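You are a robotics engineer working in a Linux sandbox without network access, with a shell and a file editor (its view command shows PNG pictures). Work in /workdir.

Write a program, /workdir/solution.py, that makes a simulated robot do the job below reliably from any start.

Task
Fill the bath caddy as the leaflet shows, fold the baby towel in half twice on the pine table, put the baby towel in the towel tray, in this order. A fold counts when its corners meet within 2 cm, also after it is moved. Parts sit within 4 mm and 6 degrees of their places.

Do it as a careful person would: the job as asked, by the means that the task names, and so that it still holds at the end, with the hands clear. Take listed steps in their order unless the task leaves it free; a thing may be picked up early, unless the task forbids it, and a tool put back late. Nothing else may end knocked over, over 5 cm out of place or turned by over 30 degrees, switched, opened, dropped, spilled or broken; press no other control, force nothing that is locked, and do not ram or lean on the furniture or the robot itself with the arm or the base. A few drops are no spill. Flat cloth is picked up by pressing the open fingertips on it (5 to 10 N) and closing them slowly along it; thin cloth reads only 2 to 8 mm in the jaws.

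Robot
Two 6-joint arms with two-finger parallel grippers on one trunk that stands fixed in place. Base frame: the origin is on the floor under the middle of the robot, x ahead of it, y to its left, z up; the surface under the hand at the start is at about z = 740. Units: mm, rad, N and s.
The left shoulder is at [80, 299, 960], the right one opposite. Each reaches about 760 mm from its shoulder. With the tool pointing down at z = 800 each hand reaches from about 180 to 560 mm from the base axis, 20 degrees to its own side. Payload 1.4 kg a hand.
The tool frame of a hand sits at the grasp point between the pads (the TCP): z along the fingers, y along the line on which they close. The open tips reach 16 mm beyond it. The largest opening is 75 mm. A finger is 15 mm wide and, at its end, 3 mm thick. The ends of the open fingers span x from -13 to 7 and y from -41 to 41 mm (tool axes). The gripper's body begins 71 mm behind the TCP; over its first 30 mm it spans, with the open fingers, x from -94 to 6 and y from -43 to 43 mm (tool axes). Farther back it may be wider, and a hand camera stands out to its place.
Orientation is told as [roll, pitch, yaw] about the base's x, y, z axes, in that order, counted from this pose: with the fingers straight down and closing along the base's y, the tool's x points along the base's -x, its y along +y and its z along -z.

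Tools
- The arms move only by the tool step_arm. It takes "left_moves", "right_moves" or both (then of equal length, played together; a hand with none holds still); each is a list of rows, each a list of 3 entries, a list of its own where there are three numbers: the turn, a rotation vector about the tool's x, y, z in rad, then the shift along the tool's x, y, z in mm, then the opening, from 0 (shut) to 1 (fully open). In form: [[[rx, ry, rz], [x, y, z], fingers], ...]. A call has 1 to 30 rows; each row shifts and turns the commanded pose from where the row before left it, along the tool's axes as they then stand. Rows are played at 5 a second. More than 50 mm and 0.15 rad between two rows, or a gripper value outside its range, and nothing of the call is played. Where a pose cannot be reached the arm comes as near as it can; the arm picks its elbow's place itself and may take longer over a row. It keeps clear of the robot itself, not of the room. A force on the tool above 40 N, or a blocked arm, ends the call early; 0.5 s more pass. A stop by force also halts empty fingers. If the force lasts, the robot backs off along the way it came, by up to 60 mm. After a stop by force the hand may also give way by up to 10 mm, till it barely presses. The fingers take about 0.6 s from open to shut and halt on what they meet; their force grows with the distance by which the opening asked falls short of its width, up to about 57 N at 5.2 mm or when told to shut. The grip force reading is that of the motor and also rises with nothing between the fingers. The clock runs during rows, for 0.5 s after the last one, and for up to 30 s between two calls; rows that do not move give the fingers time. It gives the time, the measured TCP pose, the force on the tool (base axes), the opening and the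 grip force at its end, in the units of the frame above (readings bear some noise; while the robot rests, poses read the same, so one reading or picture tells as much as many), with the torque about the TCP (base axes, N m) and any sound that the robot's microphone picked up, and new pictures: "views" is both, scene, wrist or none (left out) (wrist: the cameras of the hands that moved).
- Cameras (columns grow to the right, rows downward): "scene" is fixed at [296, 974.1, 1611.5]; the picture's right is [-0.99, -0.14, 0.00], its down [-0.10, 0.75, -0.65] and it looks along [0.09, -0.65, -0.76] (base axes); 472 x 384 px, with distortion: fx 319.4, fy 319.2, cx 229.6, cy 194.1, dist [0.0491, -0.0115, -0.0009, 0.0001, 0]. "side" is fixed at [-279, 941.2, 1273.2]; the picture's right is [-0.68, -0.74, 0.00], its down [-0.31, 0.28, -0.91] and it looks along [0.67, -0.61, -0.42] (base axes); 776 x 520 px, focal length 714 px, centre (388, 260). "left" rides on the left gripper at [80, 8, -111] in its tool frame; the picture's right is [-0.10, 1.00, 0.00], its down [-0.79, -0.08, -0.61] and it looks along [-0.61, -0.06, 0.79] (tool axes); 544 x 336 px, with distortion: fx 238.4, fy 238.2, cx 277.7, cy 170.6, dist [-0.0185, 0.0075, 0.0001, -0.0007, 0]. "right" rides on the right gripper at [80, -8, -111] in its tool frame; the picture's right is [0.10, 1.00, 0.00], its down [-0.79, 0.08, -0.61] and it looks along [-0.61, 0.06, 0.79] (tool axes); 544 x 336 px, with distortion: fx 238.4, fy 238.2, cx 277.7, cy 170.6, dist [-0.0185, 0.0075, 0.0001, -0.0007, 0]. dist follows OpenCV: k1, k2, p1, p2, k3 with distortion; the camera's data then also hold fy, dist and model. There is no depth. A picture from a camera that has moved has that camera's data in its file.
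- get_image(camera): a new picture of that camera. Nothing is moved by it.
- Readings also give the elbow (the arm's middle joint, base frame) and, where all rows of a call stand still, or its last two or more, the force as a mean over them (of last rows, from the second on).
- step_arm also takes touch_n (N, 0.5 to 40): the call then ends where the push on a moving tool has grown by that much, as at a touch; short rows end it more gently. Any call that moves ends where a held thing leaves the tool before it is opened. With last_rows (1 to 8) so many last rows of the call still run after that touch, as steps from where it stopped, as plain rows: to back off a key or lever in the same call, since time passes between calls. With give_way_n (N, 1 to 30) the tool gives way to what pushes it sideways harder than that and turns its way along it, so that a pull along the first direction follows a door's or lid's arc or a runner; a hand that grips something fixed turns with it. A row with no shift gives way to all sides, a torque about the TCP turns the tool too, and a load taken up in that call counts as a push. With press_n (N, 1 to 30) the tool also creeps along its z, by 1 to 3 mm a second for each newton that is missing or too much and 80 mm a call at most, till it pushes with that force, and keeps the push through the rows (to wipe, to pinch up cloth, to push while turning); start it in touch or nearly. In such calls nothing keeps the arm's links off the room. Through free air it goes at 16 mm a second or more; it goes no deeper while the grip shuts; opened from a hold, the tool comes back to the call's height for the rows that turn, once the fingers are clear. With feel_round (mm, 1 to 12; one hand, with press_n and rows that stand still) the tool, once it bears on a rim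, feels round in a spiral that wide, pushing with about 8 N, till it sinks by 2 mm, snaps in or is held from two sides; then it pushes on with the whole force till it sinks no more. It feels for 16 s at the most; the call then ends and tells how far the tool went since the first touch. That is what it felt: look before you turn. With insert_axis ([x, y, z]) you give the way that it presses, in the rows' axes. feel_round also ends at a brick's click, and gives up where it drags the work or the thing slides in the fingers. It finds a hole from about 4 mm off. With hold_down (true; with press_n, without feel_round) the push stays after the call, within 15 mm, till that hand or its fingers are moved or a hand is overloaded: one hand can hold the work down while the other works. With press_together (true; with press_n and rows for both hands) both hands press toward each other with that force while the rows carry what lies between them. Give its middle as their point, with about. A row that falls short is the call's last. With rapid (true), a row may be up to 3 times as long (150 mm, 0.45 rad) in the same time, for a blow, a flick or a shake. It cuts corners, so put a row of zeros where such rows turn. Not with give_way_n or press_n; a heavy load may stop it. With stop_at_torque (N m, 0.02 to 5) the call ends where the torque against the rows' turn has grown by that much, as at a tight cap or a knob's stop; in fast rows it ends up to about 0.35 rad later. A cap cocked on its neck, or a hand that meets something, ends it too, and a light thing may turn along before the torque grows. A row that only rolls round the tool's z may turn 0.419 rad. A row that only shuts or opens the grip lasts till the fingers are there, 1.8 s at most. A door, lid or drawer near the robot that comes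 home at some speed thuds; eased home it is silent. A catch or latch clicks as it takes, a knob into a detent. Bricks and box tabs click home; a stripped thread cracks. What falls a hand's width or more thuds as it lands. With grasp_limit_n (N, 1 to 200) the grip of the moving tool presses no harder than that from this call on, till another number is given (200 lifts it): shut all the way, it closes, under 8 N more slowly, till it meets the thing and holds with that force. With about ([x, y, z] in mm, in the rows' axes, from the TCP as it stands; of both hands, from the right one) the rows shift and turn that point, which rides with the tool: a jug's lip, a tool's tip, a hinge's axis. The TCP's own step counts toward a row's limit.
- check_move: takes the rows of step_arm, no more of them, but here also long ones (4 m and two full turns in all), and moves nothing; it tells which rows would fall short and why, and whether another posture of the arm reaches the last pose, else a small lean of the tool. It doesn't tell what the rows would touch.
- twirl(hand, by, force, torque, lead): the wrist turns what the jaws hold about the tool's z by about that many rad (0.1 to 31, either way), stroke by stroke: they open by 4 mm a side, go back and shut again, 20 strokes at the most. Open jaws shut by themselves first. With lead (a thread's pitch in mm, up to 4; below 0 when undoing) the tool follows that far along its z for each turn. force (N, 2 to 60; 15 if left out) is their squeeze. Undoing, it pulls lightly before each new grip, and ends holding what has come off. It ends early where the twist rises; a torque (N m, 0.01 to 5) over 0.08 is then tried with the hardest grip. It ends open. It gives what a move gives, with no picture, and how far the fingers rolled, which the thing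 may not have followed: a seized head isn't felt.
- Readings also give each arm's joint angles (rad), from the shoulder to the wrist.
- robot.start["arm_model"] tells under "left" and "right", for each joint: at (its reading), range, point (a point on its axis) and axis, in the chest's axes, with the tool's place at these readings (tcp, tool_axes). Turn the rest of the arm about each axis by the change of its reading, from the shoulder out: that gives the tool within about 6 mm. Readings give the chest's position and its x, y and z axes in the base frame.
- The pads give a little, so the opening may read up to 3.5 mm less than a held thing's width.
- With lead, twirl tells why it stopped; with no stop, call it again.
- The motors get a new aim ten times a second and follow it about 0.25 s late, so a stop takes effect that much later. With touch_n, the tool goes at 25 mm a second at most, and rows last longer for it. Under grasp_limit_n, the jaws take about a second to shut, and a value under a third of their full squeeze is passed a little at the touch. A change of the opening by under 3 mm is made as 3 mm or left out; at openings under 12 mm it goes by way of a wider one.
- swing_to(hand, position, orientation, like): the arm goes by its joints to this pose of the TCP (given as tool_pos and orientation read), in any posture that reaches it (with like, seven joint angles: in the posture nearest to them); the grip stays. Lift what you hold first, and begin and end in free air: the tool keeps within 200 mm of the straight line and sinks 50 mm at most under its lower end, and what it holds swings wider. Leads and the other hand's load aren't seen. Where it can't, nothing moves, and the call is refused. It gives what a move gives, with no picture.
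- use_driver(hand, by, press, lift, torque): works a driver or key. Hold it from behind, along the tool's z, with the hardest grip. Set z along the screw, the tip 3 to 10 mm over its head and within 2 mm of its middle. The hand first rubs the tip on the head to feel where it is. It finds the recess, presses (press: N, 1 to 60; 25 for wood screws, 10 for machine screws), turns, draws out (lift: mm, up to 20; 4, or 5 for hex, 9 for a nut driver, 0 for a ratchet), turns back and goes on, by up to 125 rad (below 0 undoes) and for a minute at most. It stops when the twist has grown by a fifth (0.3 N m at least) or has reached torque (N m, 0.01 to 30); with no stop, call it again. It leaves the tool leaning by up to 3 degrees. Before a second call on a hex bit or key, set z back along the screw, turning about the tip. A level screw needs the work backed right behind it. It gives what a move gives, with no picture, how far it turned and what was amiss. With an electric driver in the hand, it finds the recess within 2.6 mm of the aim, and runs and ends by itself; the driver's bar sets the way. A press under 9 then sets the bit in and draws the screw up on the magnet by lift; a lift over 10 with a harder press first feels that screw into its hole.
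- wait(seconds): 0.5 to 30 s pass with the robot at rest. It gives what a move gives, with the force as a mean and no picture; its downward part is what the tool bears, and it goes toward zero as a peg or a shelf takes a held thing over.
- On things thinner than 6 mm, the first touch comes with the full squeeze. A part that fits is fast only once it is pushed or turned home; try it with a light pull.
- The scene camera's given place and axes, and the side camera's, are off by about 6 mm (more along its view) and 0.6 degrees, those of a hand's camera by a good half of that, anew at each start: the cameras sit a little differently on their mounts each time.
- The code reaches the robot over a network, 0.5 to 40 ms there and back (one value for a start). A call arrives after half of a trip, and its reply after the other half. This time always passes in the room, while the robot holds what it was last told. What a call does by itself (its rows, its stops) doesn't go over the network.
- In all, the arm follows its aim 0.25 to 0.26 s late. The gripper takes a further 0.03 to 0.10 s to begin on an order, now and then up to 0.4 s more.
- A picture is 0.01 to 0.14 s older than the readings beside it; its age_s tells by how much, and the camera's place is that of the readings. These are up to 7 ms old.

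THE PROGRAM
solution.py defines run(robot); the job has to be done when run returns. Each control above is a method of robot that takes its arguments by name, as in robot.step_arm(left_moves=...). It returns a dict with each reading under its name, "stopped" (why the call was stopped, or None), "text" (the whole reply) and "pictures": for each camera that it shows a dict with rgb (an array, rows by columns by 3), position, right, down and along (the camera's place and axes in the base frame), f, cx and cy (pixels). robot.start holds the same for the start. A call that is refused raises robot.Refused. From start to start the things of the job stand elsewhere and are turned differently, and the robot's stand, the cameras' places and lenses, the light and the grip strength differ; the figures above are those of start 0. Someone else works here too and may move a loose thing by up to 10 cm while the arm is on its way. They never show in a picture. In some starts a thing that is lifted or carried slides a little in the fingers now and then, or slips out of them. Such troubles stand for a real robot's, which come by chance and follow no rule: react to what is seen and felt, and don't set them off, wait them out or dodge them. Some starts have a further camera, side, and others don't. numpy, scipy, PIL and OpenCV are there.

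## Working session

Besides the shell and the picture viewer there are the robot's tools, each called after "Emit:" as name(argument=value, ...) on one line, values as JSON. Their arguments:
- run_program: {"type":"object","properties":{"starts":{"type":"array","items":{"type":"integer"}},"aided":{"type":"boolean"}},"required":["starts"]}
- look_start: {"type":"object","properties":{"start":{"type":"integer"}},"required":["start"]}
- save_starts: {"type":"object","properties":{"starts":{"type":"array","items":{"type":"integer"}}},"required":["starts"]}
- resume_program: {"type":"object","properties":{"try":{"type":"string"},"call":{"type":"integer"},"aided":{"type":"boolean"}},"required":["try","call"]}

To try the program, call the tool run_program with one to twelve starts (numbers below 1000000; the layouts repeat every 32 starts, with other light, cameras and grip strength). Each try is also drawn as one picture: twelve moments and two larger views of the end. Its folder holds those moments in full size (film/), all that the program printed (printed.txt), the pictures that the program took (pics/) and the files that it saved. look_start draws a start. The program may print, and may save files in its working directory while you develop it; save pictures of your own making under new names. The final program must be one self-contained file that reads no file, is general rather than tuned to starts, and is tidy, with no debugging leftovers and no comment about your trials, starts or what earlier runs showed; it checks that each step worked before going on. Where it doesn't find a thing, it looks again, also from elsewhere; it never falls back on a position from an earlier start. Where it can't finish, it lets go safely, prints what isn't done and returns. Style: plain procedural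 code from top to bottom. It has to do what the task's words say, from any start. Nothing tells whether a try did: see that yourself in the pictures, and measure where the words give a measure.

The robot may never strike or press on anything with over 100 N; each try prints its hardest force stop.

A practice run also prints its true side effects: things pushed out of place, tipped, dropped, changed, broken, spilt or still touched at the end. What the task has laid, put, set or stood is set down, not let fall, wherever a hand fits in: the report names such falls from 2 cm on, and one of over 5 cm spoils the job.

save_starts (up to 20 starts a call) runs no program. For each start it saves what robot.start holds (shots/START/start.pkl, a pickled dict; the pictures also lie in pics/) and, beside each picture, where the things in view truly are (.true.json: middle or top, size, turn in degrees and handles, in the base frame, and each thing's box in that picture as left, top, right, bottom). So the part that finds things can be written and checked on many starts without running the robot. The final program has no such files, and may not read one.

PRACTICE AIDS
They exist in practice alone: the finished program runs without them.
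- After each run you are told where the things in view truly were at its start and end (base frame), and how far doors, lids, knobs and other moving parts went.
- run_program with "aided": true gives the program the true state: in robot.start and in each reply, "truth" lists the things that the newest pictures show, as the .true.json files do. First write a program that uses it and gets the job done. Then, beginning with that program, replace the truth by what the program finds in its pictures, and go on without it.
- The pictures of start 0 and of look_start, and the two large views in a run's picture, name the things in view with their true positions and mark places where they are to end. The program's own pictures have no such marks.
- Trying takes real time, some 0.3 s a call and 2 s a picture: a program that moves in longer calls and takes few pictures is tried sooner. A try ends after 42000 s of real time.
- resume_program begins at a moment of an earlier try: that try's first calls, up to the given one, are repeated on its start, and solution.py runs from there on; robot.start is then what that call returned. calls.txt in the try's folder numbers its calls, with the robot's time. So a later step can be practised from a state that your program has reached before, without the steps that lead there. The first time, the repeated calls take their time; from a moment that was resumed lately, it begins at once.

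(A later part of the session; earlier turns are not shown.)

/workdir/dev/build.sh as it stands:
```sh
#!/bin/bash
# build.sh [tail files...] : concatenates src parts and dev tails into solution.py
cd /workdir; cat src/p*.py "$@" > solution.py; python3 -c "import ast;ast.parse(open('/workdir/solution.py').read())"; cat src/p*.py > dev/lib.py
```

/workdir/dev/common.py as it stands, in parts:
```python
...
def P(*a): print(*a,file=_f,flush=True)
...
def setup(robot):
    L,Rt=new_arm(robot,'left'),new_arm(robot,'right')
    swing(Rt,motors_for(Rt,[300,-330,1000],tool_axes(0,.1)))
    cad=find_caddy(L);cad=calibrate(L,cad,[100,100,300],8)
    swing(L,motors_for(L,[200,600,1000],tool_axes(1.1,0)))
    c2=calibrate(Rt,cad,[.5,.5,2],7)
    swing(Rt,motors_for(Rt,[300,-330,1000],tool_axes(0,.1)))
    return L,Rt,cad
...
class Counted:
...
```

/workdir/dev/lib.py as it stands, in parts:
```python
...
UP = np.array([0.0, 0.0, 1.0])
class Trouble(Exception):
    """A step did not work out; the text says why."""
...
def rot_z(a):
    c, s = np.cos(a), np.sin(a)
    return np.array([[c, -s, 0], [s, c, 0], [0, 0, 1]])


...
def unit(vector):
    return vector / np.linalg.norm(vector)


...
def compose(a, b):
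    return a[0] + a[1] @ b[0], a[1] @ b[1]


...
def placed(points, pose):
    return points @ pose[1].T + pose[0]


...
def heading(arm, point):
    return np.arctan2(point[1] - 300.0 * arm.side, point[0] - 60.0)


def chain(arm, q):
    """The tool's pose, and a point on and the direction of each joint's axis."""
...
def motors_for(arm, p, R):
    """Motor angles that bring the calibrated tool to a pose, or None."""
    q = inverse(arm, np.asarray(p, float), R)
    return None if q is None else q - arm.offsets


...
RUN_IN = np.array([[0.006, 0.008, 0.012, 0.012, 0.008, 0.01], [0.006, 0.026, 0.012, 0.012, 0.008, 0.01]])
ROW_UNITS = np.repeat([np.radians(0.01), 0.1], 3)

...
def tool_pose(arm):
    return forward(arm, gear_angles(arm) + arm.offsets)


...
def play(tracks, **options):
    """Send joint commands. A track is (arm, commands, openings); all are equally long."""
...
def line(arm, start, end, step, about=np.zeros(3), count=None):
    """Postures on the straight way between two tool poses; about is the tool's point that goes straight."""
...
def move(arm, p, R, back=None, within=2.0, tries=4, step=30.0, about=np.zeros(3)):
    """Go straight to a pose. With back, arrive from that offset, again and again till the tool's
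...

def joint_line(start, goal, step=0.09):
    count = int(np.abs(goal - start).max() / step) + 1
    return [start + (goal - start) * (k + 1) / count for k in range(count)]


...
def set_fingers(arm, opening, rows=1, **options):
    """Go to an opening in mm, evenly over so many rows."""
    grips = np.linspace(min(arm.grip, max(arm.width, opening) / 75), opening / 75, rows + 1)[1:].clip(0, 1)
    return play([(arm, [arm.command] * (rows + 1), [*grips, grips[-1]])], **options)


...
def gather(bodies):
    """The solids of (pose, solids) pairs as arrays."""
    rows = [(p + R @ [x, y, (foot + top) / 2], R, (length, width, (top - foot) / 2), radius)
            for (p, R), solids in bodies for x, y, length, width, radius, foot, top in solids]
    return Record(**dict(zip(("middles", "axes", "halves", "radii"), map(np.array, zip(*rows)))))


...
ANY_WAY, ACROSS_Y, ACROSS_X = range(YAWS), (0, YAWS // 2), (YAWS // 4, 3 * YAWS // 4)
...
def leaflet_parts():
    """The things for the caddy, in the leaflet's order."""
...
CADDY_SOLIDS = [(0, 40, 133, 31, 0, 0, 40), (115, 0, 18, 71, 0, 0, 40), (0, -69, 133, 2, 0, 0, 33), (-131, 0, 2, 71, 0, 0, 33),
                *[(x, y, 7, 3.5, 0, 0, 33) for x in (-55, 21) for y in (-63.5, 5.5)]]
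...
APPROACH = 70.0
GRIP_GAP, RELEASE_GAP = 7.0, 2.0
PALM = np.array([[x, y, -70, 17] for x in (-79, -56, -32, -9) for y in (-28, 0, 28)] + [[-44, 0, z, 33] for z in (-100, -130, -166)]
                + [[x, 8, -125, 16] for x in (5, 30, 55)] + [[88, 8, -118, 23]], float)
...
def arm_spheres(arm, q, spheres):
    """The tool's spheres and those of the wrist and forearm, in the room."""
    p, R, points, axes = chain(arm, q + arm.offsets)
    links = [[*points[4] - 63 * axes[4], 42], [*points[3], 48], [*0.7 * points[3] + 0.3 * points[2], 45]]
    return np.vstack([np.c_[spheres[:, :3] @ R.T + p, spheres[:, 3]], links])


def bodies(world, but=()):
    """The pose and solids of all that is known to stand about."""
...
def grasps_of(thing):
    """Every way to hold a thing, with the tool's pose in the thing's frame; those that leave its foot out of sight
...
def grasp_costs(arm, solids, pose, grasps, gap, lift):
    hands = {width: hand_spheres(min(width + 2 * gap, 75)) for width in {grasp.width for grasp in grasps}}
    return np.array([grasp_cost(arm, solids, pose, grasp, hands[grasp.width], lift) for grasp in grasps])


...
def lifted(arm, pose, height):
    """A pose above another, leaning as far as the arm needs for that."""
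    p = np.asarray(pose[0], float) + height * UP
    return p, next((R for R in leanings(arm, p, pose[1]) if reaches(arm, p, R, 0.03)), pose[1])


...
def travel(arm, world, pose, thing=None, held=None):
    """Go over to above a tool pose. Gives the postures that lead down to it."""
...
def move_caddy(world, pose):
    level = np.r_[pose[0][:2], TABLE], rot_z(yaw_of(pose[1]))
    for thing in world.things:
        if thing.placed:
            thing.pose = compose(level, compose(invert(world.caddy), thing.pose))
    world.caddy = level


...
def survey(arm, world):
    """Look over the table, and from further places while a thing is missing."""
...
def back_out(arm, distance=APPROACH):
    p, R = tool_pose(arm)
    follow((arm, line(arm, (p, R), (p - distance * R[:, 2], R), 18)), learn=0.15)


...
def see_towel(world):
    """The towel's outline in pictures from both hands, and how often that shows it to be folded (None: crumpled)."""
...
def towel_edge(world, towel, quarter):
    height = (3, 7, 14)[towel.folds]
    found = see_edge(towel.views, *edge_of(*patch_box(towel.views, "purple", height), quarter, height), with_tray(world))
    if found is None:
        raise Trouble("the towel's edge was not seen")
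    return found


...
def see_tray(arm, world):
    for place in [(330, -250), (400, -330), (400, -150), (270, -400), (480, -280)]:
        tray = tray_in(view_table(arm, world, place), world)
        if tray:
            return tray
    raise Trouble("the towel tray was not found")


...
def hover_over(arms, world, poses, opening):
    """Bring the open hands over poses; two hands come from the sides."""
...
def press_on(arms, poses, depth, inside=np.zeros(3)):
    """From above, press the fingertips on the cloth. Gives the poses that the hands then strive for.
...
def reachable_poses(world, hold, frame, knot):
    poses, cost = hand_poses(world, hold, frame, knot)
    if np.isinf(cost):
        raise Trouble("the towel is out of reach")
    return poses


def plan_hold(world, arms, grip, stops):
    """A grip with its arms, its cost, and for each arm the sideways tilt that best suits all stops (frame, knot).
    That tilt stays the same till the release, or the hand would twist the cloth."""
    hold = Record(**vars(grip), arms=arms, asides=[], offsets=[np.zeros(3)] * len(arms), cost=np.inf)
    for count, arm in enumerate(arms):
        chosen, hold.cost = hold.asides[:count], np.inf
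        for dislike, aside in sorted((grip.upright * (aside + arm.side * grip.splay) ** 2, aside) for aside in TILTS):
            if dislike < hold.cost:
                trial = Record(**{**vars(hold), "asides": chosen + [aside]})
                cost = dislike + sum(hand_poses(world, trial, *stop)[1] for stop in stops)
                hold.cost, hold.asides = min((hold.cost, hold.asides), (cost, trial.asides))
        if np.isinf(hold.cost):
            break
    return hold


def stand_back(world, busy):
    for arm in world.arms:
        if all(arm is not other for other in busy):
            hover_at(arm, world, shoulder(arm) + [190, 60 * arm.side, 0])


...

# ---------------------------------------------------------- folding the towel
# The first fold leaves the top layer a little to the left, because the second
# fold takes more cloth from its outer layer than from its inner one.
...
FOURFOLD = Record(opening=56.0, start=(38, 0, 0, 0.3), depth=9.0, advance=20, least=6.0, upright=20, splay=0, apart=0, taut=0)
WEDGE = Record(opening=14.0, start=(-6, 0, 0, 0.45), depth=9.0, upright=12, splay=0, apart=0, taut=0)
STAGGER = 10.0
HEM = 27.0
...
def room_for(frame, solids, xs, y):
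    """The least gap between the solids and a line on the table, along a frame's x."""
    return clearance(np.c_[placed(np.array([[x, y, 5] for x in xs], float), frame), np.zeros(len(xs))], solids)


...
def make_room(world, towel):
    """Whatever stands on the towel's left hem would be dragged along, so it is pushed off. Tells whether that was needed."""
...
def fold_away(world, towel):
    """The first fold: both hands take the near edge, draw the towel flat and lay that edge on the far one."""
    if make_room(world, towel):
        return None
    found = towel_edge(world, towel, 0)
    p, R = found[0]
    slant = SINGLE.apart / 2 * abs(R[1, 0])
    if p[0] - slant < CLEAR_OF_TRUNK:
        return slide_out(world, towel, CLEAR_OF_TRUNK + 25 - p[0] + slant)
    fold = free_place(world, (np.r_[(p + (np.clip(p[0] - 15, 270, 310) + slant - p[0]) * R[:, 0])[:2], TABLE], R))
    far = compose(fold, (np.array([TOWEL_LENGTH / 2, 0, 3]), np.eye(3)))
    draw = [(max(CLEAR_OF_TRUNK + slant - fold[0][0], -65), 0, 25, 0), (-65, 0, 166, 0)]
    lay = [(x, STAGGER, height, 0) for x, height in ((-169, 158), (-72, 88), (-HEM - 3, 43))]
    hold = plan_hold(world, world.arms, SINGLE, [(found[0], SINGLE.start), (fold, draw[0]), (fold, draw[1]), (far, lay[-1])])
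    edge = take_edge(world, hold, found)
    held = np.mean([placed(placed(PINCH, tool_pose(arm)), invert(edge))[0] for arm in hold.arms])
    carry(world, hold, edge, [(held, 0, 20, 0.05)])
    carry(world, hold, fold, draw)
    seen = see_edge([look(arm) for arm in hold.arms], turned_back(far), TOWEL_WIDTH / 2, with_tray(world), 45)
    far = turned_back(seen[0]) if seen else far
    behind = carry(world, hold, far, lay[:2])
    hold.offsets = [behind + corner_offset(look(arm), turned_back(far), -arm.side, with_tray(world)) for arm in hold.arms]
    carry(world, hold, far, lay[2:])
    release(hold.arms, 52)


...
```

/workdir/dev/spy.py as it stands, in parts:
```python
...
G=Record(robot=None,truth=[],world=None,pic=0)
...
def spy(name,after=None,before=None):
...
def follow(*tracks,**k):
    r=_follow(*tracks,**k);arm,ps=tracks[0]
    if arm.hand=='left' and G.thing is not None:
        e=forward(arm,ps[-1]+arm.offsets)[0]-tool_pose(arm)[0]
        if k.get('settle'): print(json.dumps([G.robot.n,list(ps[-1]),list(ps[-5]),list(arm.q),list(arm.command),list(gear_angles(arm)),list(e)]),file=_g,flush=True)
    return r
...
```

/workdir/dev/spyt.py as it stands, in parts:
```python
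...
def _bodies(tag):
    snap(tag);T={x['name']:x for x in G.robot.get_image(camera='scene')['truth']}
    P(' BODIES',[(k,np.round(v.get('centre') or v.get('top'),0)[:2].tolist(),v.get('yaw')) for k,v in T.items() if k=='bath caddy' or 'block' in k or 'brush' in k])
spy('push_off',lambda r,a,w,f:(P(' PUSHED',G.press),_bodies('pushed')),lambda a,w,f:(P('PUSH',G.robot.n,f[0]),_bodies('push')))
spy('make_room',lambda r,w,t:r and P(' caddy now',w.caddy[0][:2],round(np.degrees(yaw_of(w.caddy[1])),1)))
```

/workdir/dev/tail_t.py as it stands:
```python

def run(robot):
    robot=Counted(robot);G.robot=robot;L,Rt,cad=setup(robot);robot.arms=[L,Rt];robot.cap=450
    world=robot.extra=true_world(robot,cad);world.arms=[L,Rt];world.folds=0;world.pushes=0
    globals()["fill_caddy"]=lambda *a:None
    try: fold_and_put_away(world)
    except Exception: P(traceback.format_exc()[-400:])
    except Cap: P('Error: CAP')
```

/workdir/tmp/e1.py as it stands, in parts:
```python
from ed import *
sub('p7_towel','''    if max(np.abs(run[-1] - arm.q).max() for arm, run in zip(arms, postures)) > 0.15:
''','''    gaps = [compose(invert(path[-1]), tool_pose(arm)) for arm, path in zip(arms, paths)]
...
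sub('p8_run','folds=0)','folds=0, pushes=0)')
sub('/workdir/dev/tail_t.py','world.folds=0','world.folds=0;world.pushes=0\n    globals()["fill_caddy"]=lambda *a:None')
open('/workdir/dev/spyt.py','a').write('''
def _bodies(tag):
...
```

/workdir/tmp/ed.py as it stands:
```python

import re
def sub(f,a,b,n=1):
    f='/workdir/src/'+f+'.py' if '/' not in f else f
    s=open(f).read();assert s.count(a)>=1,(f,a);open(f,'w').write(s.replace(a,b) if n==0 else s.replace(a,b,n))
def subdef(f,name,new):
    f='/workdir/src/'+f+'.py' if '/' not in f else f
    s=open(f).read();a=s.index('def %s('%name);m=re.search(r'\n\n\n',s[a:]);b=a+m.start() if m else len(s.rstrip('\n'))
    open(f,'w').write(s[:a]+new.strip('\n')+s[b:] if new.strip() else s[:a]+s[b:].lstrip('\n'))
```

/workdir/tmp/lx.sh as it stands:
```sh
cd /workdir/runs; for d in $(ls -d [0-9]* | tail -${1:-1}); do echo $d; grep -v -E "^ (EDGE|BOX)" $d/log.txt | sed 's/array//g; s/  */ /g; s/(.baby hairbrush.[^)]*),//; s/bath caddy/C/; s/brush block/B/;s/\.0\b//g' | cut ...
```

View /workdir/tmp/a.png

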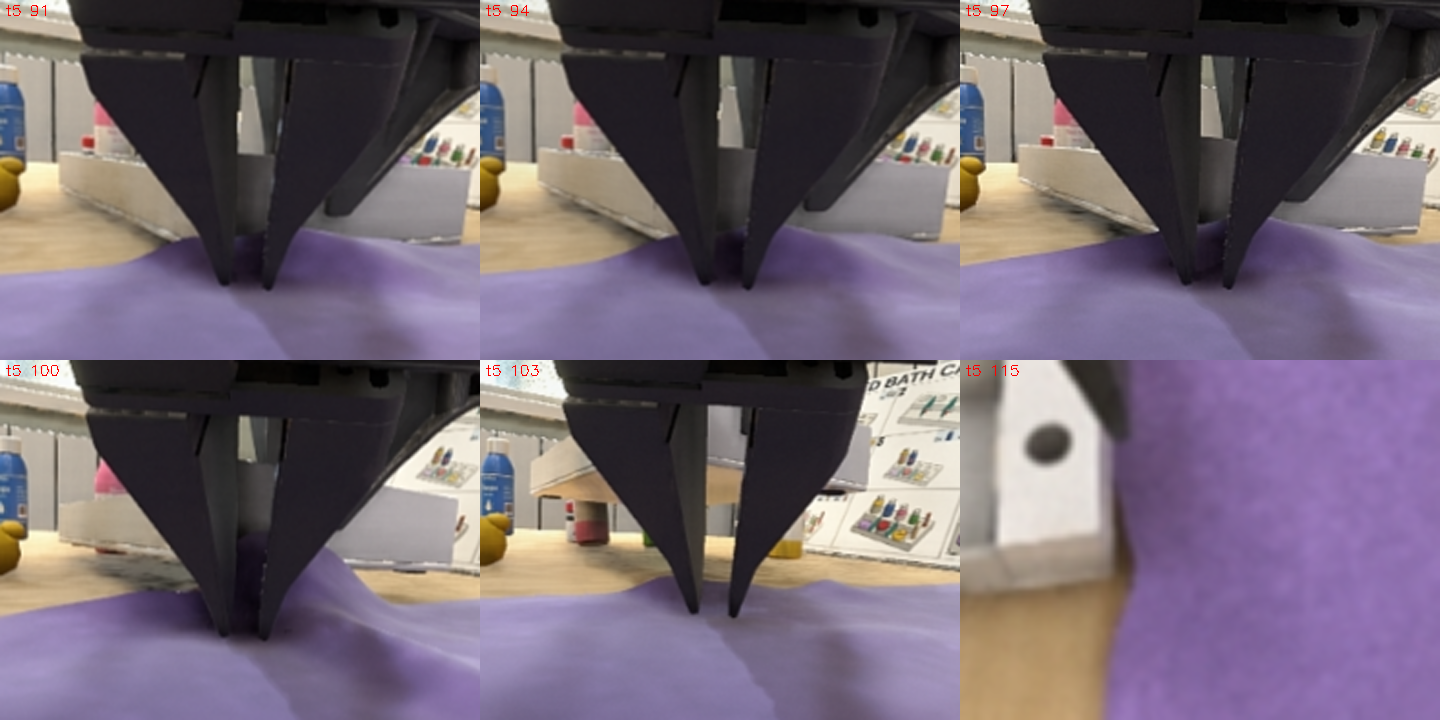

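```bash
cd /workdir
cd tmp; cat > e2.py <<'EOF'
from ed import *
sub('p1_arm','''ROW_UNITS =''','''STIFFNESS = np.array([80, 80, 80, 10, 10, 10]) * 1000.0
ROW_UNITS =''')
sub('p1_arm','''def joint_line(''','''def push_with(arm, force):
    """Let a tool that bears on something push with a further force."""
    p, _, points, axes = chain(arm, arm.q + arm.offsets)
    more = np.cross(axes, p - points) @ force / STIFFNESS
    play([(arm, [arm.command + more * k / 3 for k in (1, 2, 3, 3)], [arm.grip] * 4)])


def joint_line(''')
sub('p7_towel','''WEDGE = Record(opening=14.0, start=(-6, 0, 0, 0.45), depth=9.0, upright=12, splay=0, apart=0, taut=0)
''','')
subdef('p7_towel','push_off','');subdef('p7_towel','make_room','')
sub('p7_towel','''    if make_room(world, towel):
        return None
''','')
subdef('p7_towel','beside','''
def beside(world, arm, pose, margin=40):
    """The solids in the way of one arm while the other holds a pose, if any."""
    spheres = [] if pose is None else arm_spheres(arm, motors_for(arm, *pose), PALM) + [0, 0, 0, margin]
    return gather(bodies(world) + [((np.array([x, y, z]), np.eye(3)), [(0, 0, r, r, r, -r, r)]) for x, y, z, r in spheres])
''')
sub('p7_towel','''    if np.isinf(hold.cost):
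        raise Trouble("the towel is out of reach")
''','',0)
sub('p7_towel','''    if np.isinf(cost):
        raise Trouble("the towel is out of reach")''','''    if np.isinf(cost + hold.cost):
        raise Trouble("the towel is out of reach")''')
sub('p7_towel','''# ---------------------------------------------------------- folding the towel
''','''# ---------------------------------------------------------- freeing the towel
# Whatever stands on the towel's hem would be dragged along with it.

PIN = Record(opening=10.0, start=(6, 0, 0, 0), upright=50, splay=0.65, apart=0, taut=0)
CADDY_GRIP = ((116, -20, 32), 14, 36, ACROSS_X, 0)
BLOCK_GRIP = ((0, 31, 19), 12, 44, ACROSS_X, 0)


def lift_off(world, body, grip, spot, way):
    """Pin the towel at a spot with the right hand. Lift a body with the left one, and set it down a little way off."""
    (left, right), frame = world.arms, (spot, rot_z(heading(world.arms[1], spot) - np.pi / 2))
    pin = reachable_poses(world, plan_hold(world, [right], PIN, [(frame, PIN.start)]), frame, PIN.start)[0]
    grasps = grasps_of(Record(solids=body[1], grips=[grip], points=np.zeros((1, 3)), spurned=[]))
    costs = grasp_costs(left, beside(world, right, pin, 0), body[0], grasps, GRIP_GAP, 90)
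    if np.isinf(costs.min()):
        raise Trouble("no way to grip what stands on the hem was found")
    p, R = compose(body[0], grasps[costs.argmin()].tool)
    stand_back(world, [left])
    left.grip = (grip[2] + 2 * GRIP_GAP) / 75
    follow((left, travel(left, world, (p - APPROACH * R[:, 2], R))), rest=2)
    move(left, p, R, -14 * R[:, 2], step=15)
    set_fingers(left, 0, grasp_limit_n=200)
    hover_over([right], world, [(pin[0] - 70 * unit(way), pin[1])], PIN.opening)
    press_on([right], [pin], 3, -20 * unit(way))
    push_with(right, -22 * UP)
    for height in range(55, 116, 12):
        if tool_pose(left)[0][2] < p[2] + 0.62 * (height - 12):
            follow((left, line(left, tool_pose(left), lifted(left, (p + way, R), height), 6)), learn=0, rest=6)
    follow((left, line(left, tool_pose(left), (p + way, R), 6)), learn=0, rest=3)
    set_fingers(left, grip[2] + 2 * GRIP_GAP, rows=2)
    push_with(right, 22 * UP)
    back_out(right, 110)
    back_out(left)
    stand_back(world, [left])


def free_hem(world, towel, body, grip):
    """If a body stands on the flat towel's left hem, set it beside it. Gives the way that it was moved, or None."""
    edge, half = towel_edge(world, towel, 3)
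    ys = np.arange(10 - half, half - 10, 3)
    gaps = np.array([room_for(edge, gather([body]), [0], y) for y in ys])
    if gaps.min() > 3:
        return None
    way = -20 * edge[1][:, 0]
    lift_off(world, body, grip, placed(np.array([24 - gaps.min(), ys[gaps.argmin()], 0]), edge), way)
    return way, np.eye(3)


def free_from_caddy(world):
    """Take the caddy off the hem while it is still empty."""
    survey(world.arms[0], world)
    see_tray(world.arms[1], world)
    for attempt in range(2):
        towel = see_towel(world)
        moved = towel.folds == 0 and free_hem(world, towel, (world.caddy, CADDY_SOLIDS), CADDY_GRIP)
        if not moved:
            return
        move_caddy(world, compose(moved, world.caddy))
        survey(world.arms[0], world)


def free_from_block(world, towel):
    """Take the brush's block off the hem. Tells whether that was needed."""
    moved = world.lifts < 2 and free_hem(world, towel, world.stands["hairbrush"], BLOCK_GRIP)
    if moved:
        world.lifts += 1
        for name in {"hairbrush", "thermometer"} & set(world.stands):
            world.stands[name] = compose(moved, world.stands[name][0]), world.stands[name][1]
    return bool(moved)


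# ---------------------------------------------------------- folding the towel
''')
sub('p7_towel','''    found = towel_edge(world, towel, 0)
''','''    if free_from_block(world, towel):
        return None
    found = towel_edge(world, towel, 0)
''')
sub('p8_run','pushes=0','lifts=0')
sub('/workdir/dev/tail_t.py','world.pushes=0\n    globals()["fill_caddy"]=lambda *a:None','world.lifts=0')
s=open('/workdir/dev/spyt.py').read();s=s[:s.index("spy('push_off'")]+'''spy('lift_off',lambda r,*a:_bodies('lifted'),lambda w,b,g,s,way:(P('LIFT',G.robot.n,s,'gap %.1f'%sys._getframe(2).f_locals['gaps'].min()),_bodies('lift')))
def _fol(r,*a,**k):
    f=sys._getframe(2)
    if f.f_code.co_name=='lift_off' and 'height' in f.f_locals: P('  up',f.f_locals['height'],tool_pose(a[0][0])[0]-f.f_locals['p'],r['left_force'],r['right_force'],f.f_locals['R'][:,2])
spy('follow',_fol)
def _gap(r,world,towel,body,grip):
    e,h=towel_edge(world,towel,3);P('HEMGAP',G.robot.n,'%.1f'%min(room_for(e,gather([body]),[0],y) for y in np.arange(10-h,h-10,3)))
spy('free_hem',_gap)
'''
open('/workdir/dev/spyt.py','w').write(s)
EOF
python3 e2.py; cd ..; cat > dev/tail_x.py <<'EOF'

def run(robot):
    robot=Counted(robot);G.robot=robot;L,Rt,cad=setup(robot);robot.arms=[L,Rt];robot.cap=250
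    world=robot.extra=Record(arms=[L,Rt], things=leaflet_parts(),caddy=cad, leaflet=None, tray=None, stands={}, stood=[], doubted=True, folds=0,lifts=0)
    try: free_from_caddy(world)
    except Exception: P(traceback.format_exc()[-400:])
    except Cap: P('Error: CAP')
EOF
dev/build.sh dev/common.py dev/spy.py dev/spyt.py dev/tail_x.py
```

```text
(no output)
```

Emit:
run_program(starts=[1,5], aided=true)

```text
start 1: the program ran to its end; ended at 141 s after 90 calls; force stops 0; side effects: none; picture: runs/091_start1/film.png
truly, at the start (base frame, mm): bath caddy middle [515.0, 324.0, 760.0], turned -81.0 degrees; bath foam bottle middle [493.0, 675.0, 802.0], turned 38.0 degrees; shampoo bottle middle [398.0, 644.0, 799.0], turned 143.0 degrees; body milk bottle middle [370.0, 428.0, 794.0], turned -31.0 degrees; massage oil bottle middle [635.0, 515.0, 789.0], turned -174.0 degrees; caddy divider middle [264.0, 499.0, 769.0], turned -57.0 degrees; caddy divider middle [292.0, 456.0, 769.0], turned -57.0 degrees; baby soap middle [316.0, 587.0, 752.0], turned 131.0 degrees; cream jar middle [560.0, 583.0, 763.0], turned -170.0 degrees; little duck middle [320.0, 318.0, 764.0], turned 78.0 degrees; baby hairbrush middle [310.0, 212.0, 805.0], turned -81.0 degrees; bath thermometer middle [371.0, 225.0, 797.0], turned -81.0 degrees; baby towel middle [442.0, 63.0, 745.0], its own corners [[269.0, 186.0, 743.0], [280.0, -73.0, 743.0], [615.0, -36.0, 743.0], [604.0, 191.0, 743.0]], 96% lying open; pine table top [595.0, 200.0, 740.0], turned -90.0 degrees; towel tray top [474.0, -237.0, 744.0], turned -87.0 degrees; slotted block middle [278.0, 478.0, 750.0], turned -57.0 degrees
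truly, at the end (base frame, mm): bath caddy middle [515.0, 324.0, 760.0], turned -81.0 degrees; bath foam bottle middle [493.0, 675.0, 802.0], turned 38.0 degrees; shampoo bottle middle [398.0, 644.0, 799.0], turned 143.0 degrees; body milk bottle middle [370.0, 428.0, 794.0], turned -31.0 degrees; massage oil bottle middle [635.0, 515.0, 789.0], turned -174.0 degrees; caddy divider middle [264.0, 499.0, 769.0], turned -57.0 degrees; caddy divider middle [292.0, 456.0, 769.0], turned -57.0 degrees; baby soap middle [316.0, 587.0, 752.0], turned 131.0 degrees; cream jar middle [560.0, 583.0, 763.0], turned -170.0 degrees; little duck middle [320.0, 318.0, 764.0], turned 78.0 degrees; baby hairbrush middle [310.0, 212.0, 805.0], turned -81.0 degrees; bath thermometer middle [371.0, 225.0, 797.0], turned -81.0 degrees; baby towel middle [442.0, 63.0, 745.0], its own corners [[269.0, 186.0, 743.0], [280.0, -73.0, 743.0], [615.0, -36.0, 743.0], [604.0, 191.0, 743.0]], 96% lying open; pine table top [595.0, 200.0, 740.0], turned -90.0 degrees; towel tray top [474.0, -237.0, 744.0], turned -87.0 degrees; brush block middle [340.0, 220.0, 756.0], turned -81.0 degrees

start 5: the program ran to its end; ended at 325 s after 175 calls; force stops 0; side effects: none; picture: runs/091_start5/film.png
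truly, at the start (base frame, mm): bath caddy middle [469.0, 328.0, 760.0], turned -89.0 degrees; bath foam bottle middle [634.0, 426.0, 802.0], turned -35.0 degrees; shampoo bottle middle [381.0, 678.0, 799.0], turned -38.0 degrees; body milk bottle middle [454.0, 510.0, 794.0], turned 0.0 degrees; massage oil bottle middle [525.0, 513.0, 789.0], turned 46.0 degrees; caddy divider middle [292.0, 632.0, 769.0], turned -107.0 degrees; caddy divider middle [277.0, 582.0, 769.0], turned -107.0 degrees; baby soap middle [284.0, 479.0, 752.0], turned -9.0 degrees; cream jar middle [466.0, 585.0, 763.0], turned -153.0 degrees; little duck middle [333.0, 367.0, 764.0], turned 167.0 degrees; baby hairbrush middle [235.0, 258.0, 805.0], turned -96.0 degrees; bath thermometer middle [297.0, 254.0, 797.0], turned -96.0 degrees; baby towel middle [458.0, 71.0, 745.0], its own corners [[289.0, 198.0, 743.0], [292.0, -60.0, 743.0], [628.0, -32.0, 743.0], [623.0, 194.0, 743.0]], 95% lying open; pine table top [595.0, 200.0, 740.0], turned -90.0 degrees; towel tray top [469.0, -257.0, 744.0], turned -80.0 degrees; brush block middle [266.0, 258.0, 756.0], turned -96.0 degrees
truly, at the end (base frame, mm): bath caddy middle [479.0, 341.0, 762.0], turned -89.0 degrees; bath foam bottle middle [634.0, 426.0, 802.0], turned -35.0 degrees; shampoo bottle middle [381.0, 678.0, 799.0], turned -38.0 degrees; body milk bottle middle [454.0, 510.0, 794.0], turned 0.0 degrees; massage oil bottle middle [525.0, 513.0, 789.0], turned 46.0 degrees; caddy divider middle [292.0, 632.0, 769.0], turned -107.0 degrees; caddy divider middle [277.0, 582.0, 769.0], turned -107.0 degrees; baby soap middle [284.0, 479.0, 752.0], turned -9.0 degrees; cream jar middle [466.0, 585.0, 763.0], turned -153.0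 degrees; little duck middle [333.0, 367.0, 764.0], turned 167.0 degrees; baby hairbrush middle [235.0, 258.0, 805.0], turned -96.0 degrees; bath thermometer middle [297.0, 254.0, 797.0], turned -96.0 degrees; baby towel middle [466.0, 100.0, 743.0], its own corners [[339.0, 248.0, 743.0], [286.0, -4.0, 743.0], [616.0, -48.0, 743.0], [632.0, 211.0, 743.0]], 94% lying open; pine table top [595.0, 200.0, 740.0], turned -90.0 degrees; towel tray top [469.0, -257.0, 744.0], turned -80.0 degrees; brush block middle [266.0, 258.0, 756.0], turned -96.0 degrees
```

```bash
bash /workdir/tmp/lx.sh 2 | grep -E "^09|LIFT|lift|up|BODIES|HEMGAP|Trouble|Error|REGAIN|line" | cut -c1-130
```

```text
091_start1
LIFT 88 [469.2 159.6 743. ] gap -2.9
SNAP lift 89 [269 186 743 280 -73 743 615 -36 743 604 191 743] 770 0.96
 BODIES [('C', [515, 324], -81),  ('B', [340, 220], -81)]
 File "solution.py", line 2325, in g
 File "solution.py", line 1982, in lift_off
 raise Trouble("no way to grip what stands on the hem was found")
<run_path>.Trouble: no way to grip what stands on the hem was found
091_start5
LIFT 112 [402.7 169.9 743. ] gap -1.5
SNAP lift 113 [289 198 743 292 -60 743 628 -32 743 623 194 743] 770 0.95
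 BODIES [('C', [469, 328], -89),  ('B', [266, 258], -96)]
 up 55 [ 1.9 5.8 13.9] [-0.5, -1.9, -17] [-1.5, -3.9, 26.1] [-0.1 -0. -1. ]
 up 67 [ 3.3 5.5 19.4] [-2.1, -2.7, -19.8] [-1.5, -3.2, 24.8] [-0.1 -0. -1. ]
 up 79 [ 6.4 9.4 22.6] [-4.7, -2.6, -23.3] [-1.4, -2.7, 24.1] [-0.1 -0. -1. ]
 up 91 [ 8.7 11.4 28.4] [-7, -1.7, -26] [-0.6, -2.8, 22.2] [-0.1 -0. -1. ]
 up 103 [11.2 15. 39.4] [1.8, -2.9, -25.8] [0.1, -1.3, 20.8] [-0.1 -0. -1. ]
 up 115 [14.8 11.3 50.4] [-2, -0.7, -24.5] [-0.6, -0.6, 20.4] [-0.1 -0. -1. ]
 up 115 [ 4.2 18.2 4. ] [13.5, -3.4, 8.2] [0.7, -0.3, 19.8] [-0.1 -0. -1. ]
SNAP lifted 139 [339 248 743 286 -4 743 616 -48 743 632 211 743] 762 0.94
 BODIES [('C', [479, 341], -89),  ('B', [266, 258], -96)]
HEMGAP 140 -1.5
LIFT 173 [416.5 200.3 743. ] gap -8
SNAP lift 174 [339 248 743 286 -4 743 616 -48 743 632 211 743] 762 0.94
 BODIES [('C', [479, 341], -89),  ('B', [266, 258], -96)]
 File "solution.py", line 2325, in g
 File "solution.py", line 1982, in lift_off
 raise Trouble("no way to grip what stands on the hem was found")
<run_path>.Trouble: no way to grip what stands on the hem was found
```

```bash
cd /workdir && wc -l src/* && cat src/p8_run.py
```

```text
    21 src/p0_head.py
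   351 src/p1_arm.py
    29 src/p1b_solids.py
   270 src/p2_cam.py
   164 src/p3_see.py
   158 src/p4_things.py
   227 src/p5_plan.py
   437 src/p6_caddy.py
   561 src/p7_towel.py
    36 src/p8_run.py
  2254 total


# ------------------------------------------------------------------- the job

def calibrate_arms(world):
    """Find the caddy, and calibrate one arm after the other on it."""
    left, right = world.arms
    aside = [300, -330, 1000], tool_axes(0, 0.1)
    swing(right, motors_for(right, *aside))
    world.caddy = calibrate(left, find_caddy(left), [100, 100, 300], 8)
    swing(left, motors_for(left, [200, 600, 1000], tool_axes(1.1)))
    calibrate(right, world.caddy, [0.5, 0.5, 2], 7)
    swing(right, motors_for(right, *aside))


def what_is_left(world):
    """The parts of the job that are not done, for a program that has to stop."""
    left = ["the %s is not in its place in the caddy" % thing.name for thing in world.things if not thing.placed]
    return left + ["the towel is not folded twice"] * (world.folds < 2) + ["the towel is not in the tray"]


def run(robot):
    world = Record(arms=[new_arm(robot, "left"), new_arm(robot, "right")], things=leaflet_parts(),
                   caddy=None, leaflet=None, tray=None, stands={}, stood=[], doubted=True, folds=0, lifts=0)
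    try:
        calibrate_arms(world)
        fill_caddy(world.arms[0], world)
        fold_and_put_away(world)
        print("Done: the caddy is filled, and the towel lies folded in the tray.")
    except Trouble as trouble:
        print("Stopped, because %s. Not done: %s." % (trouble, "; ".join(what_is_left(world))))
    try:
        if world.caddy is not None:
            stand_back(world, [])
    except Trouble as trouble:
        print("While taking the hands away: %s" % trouble)
```

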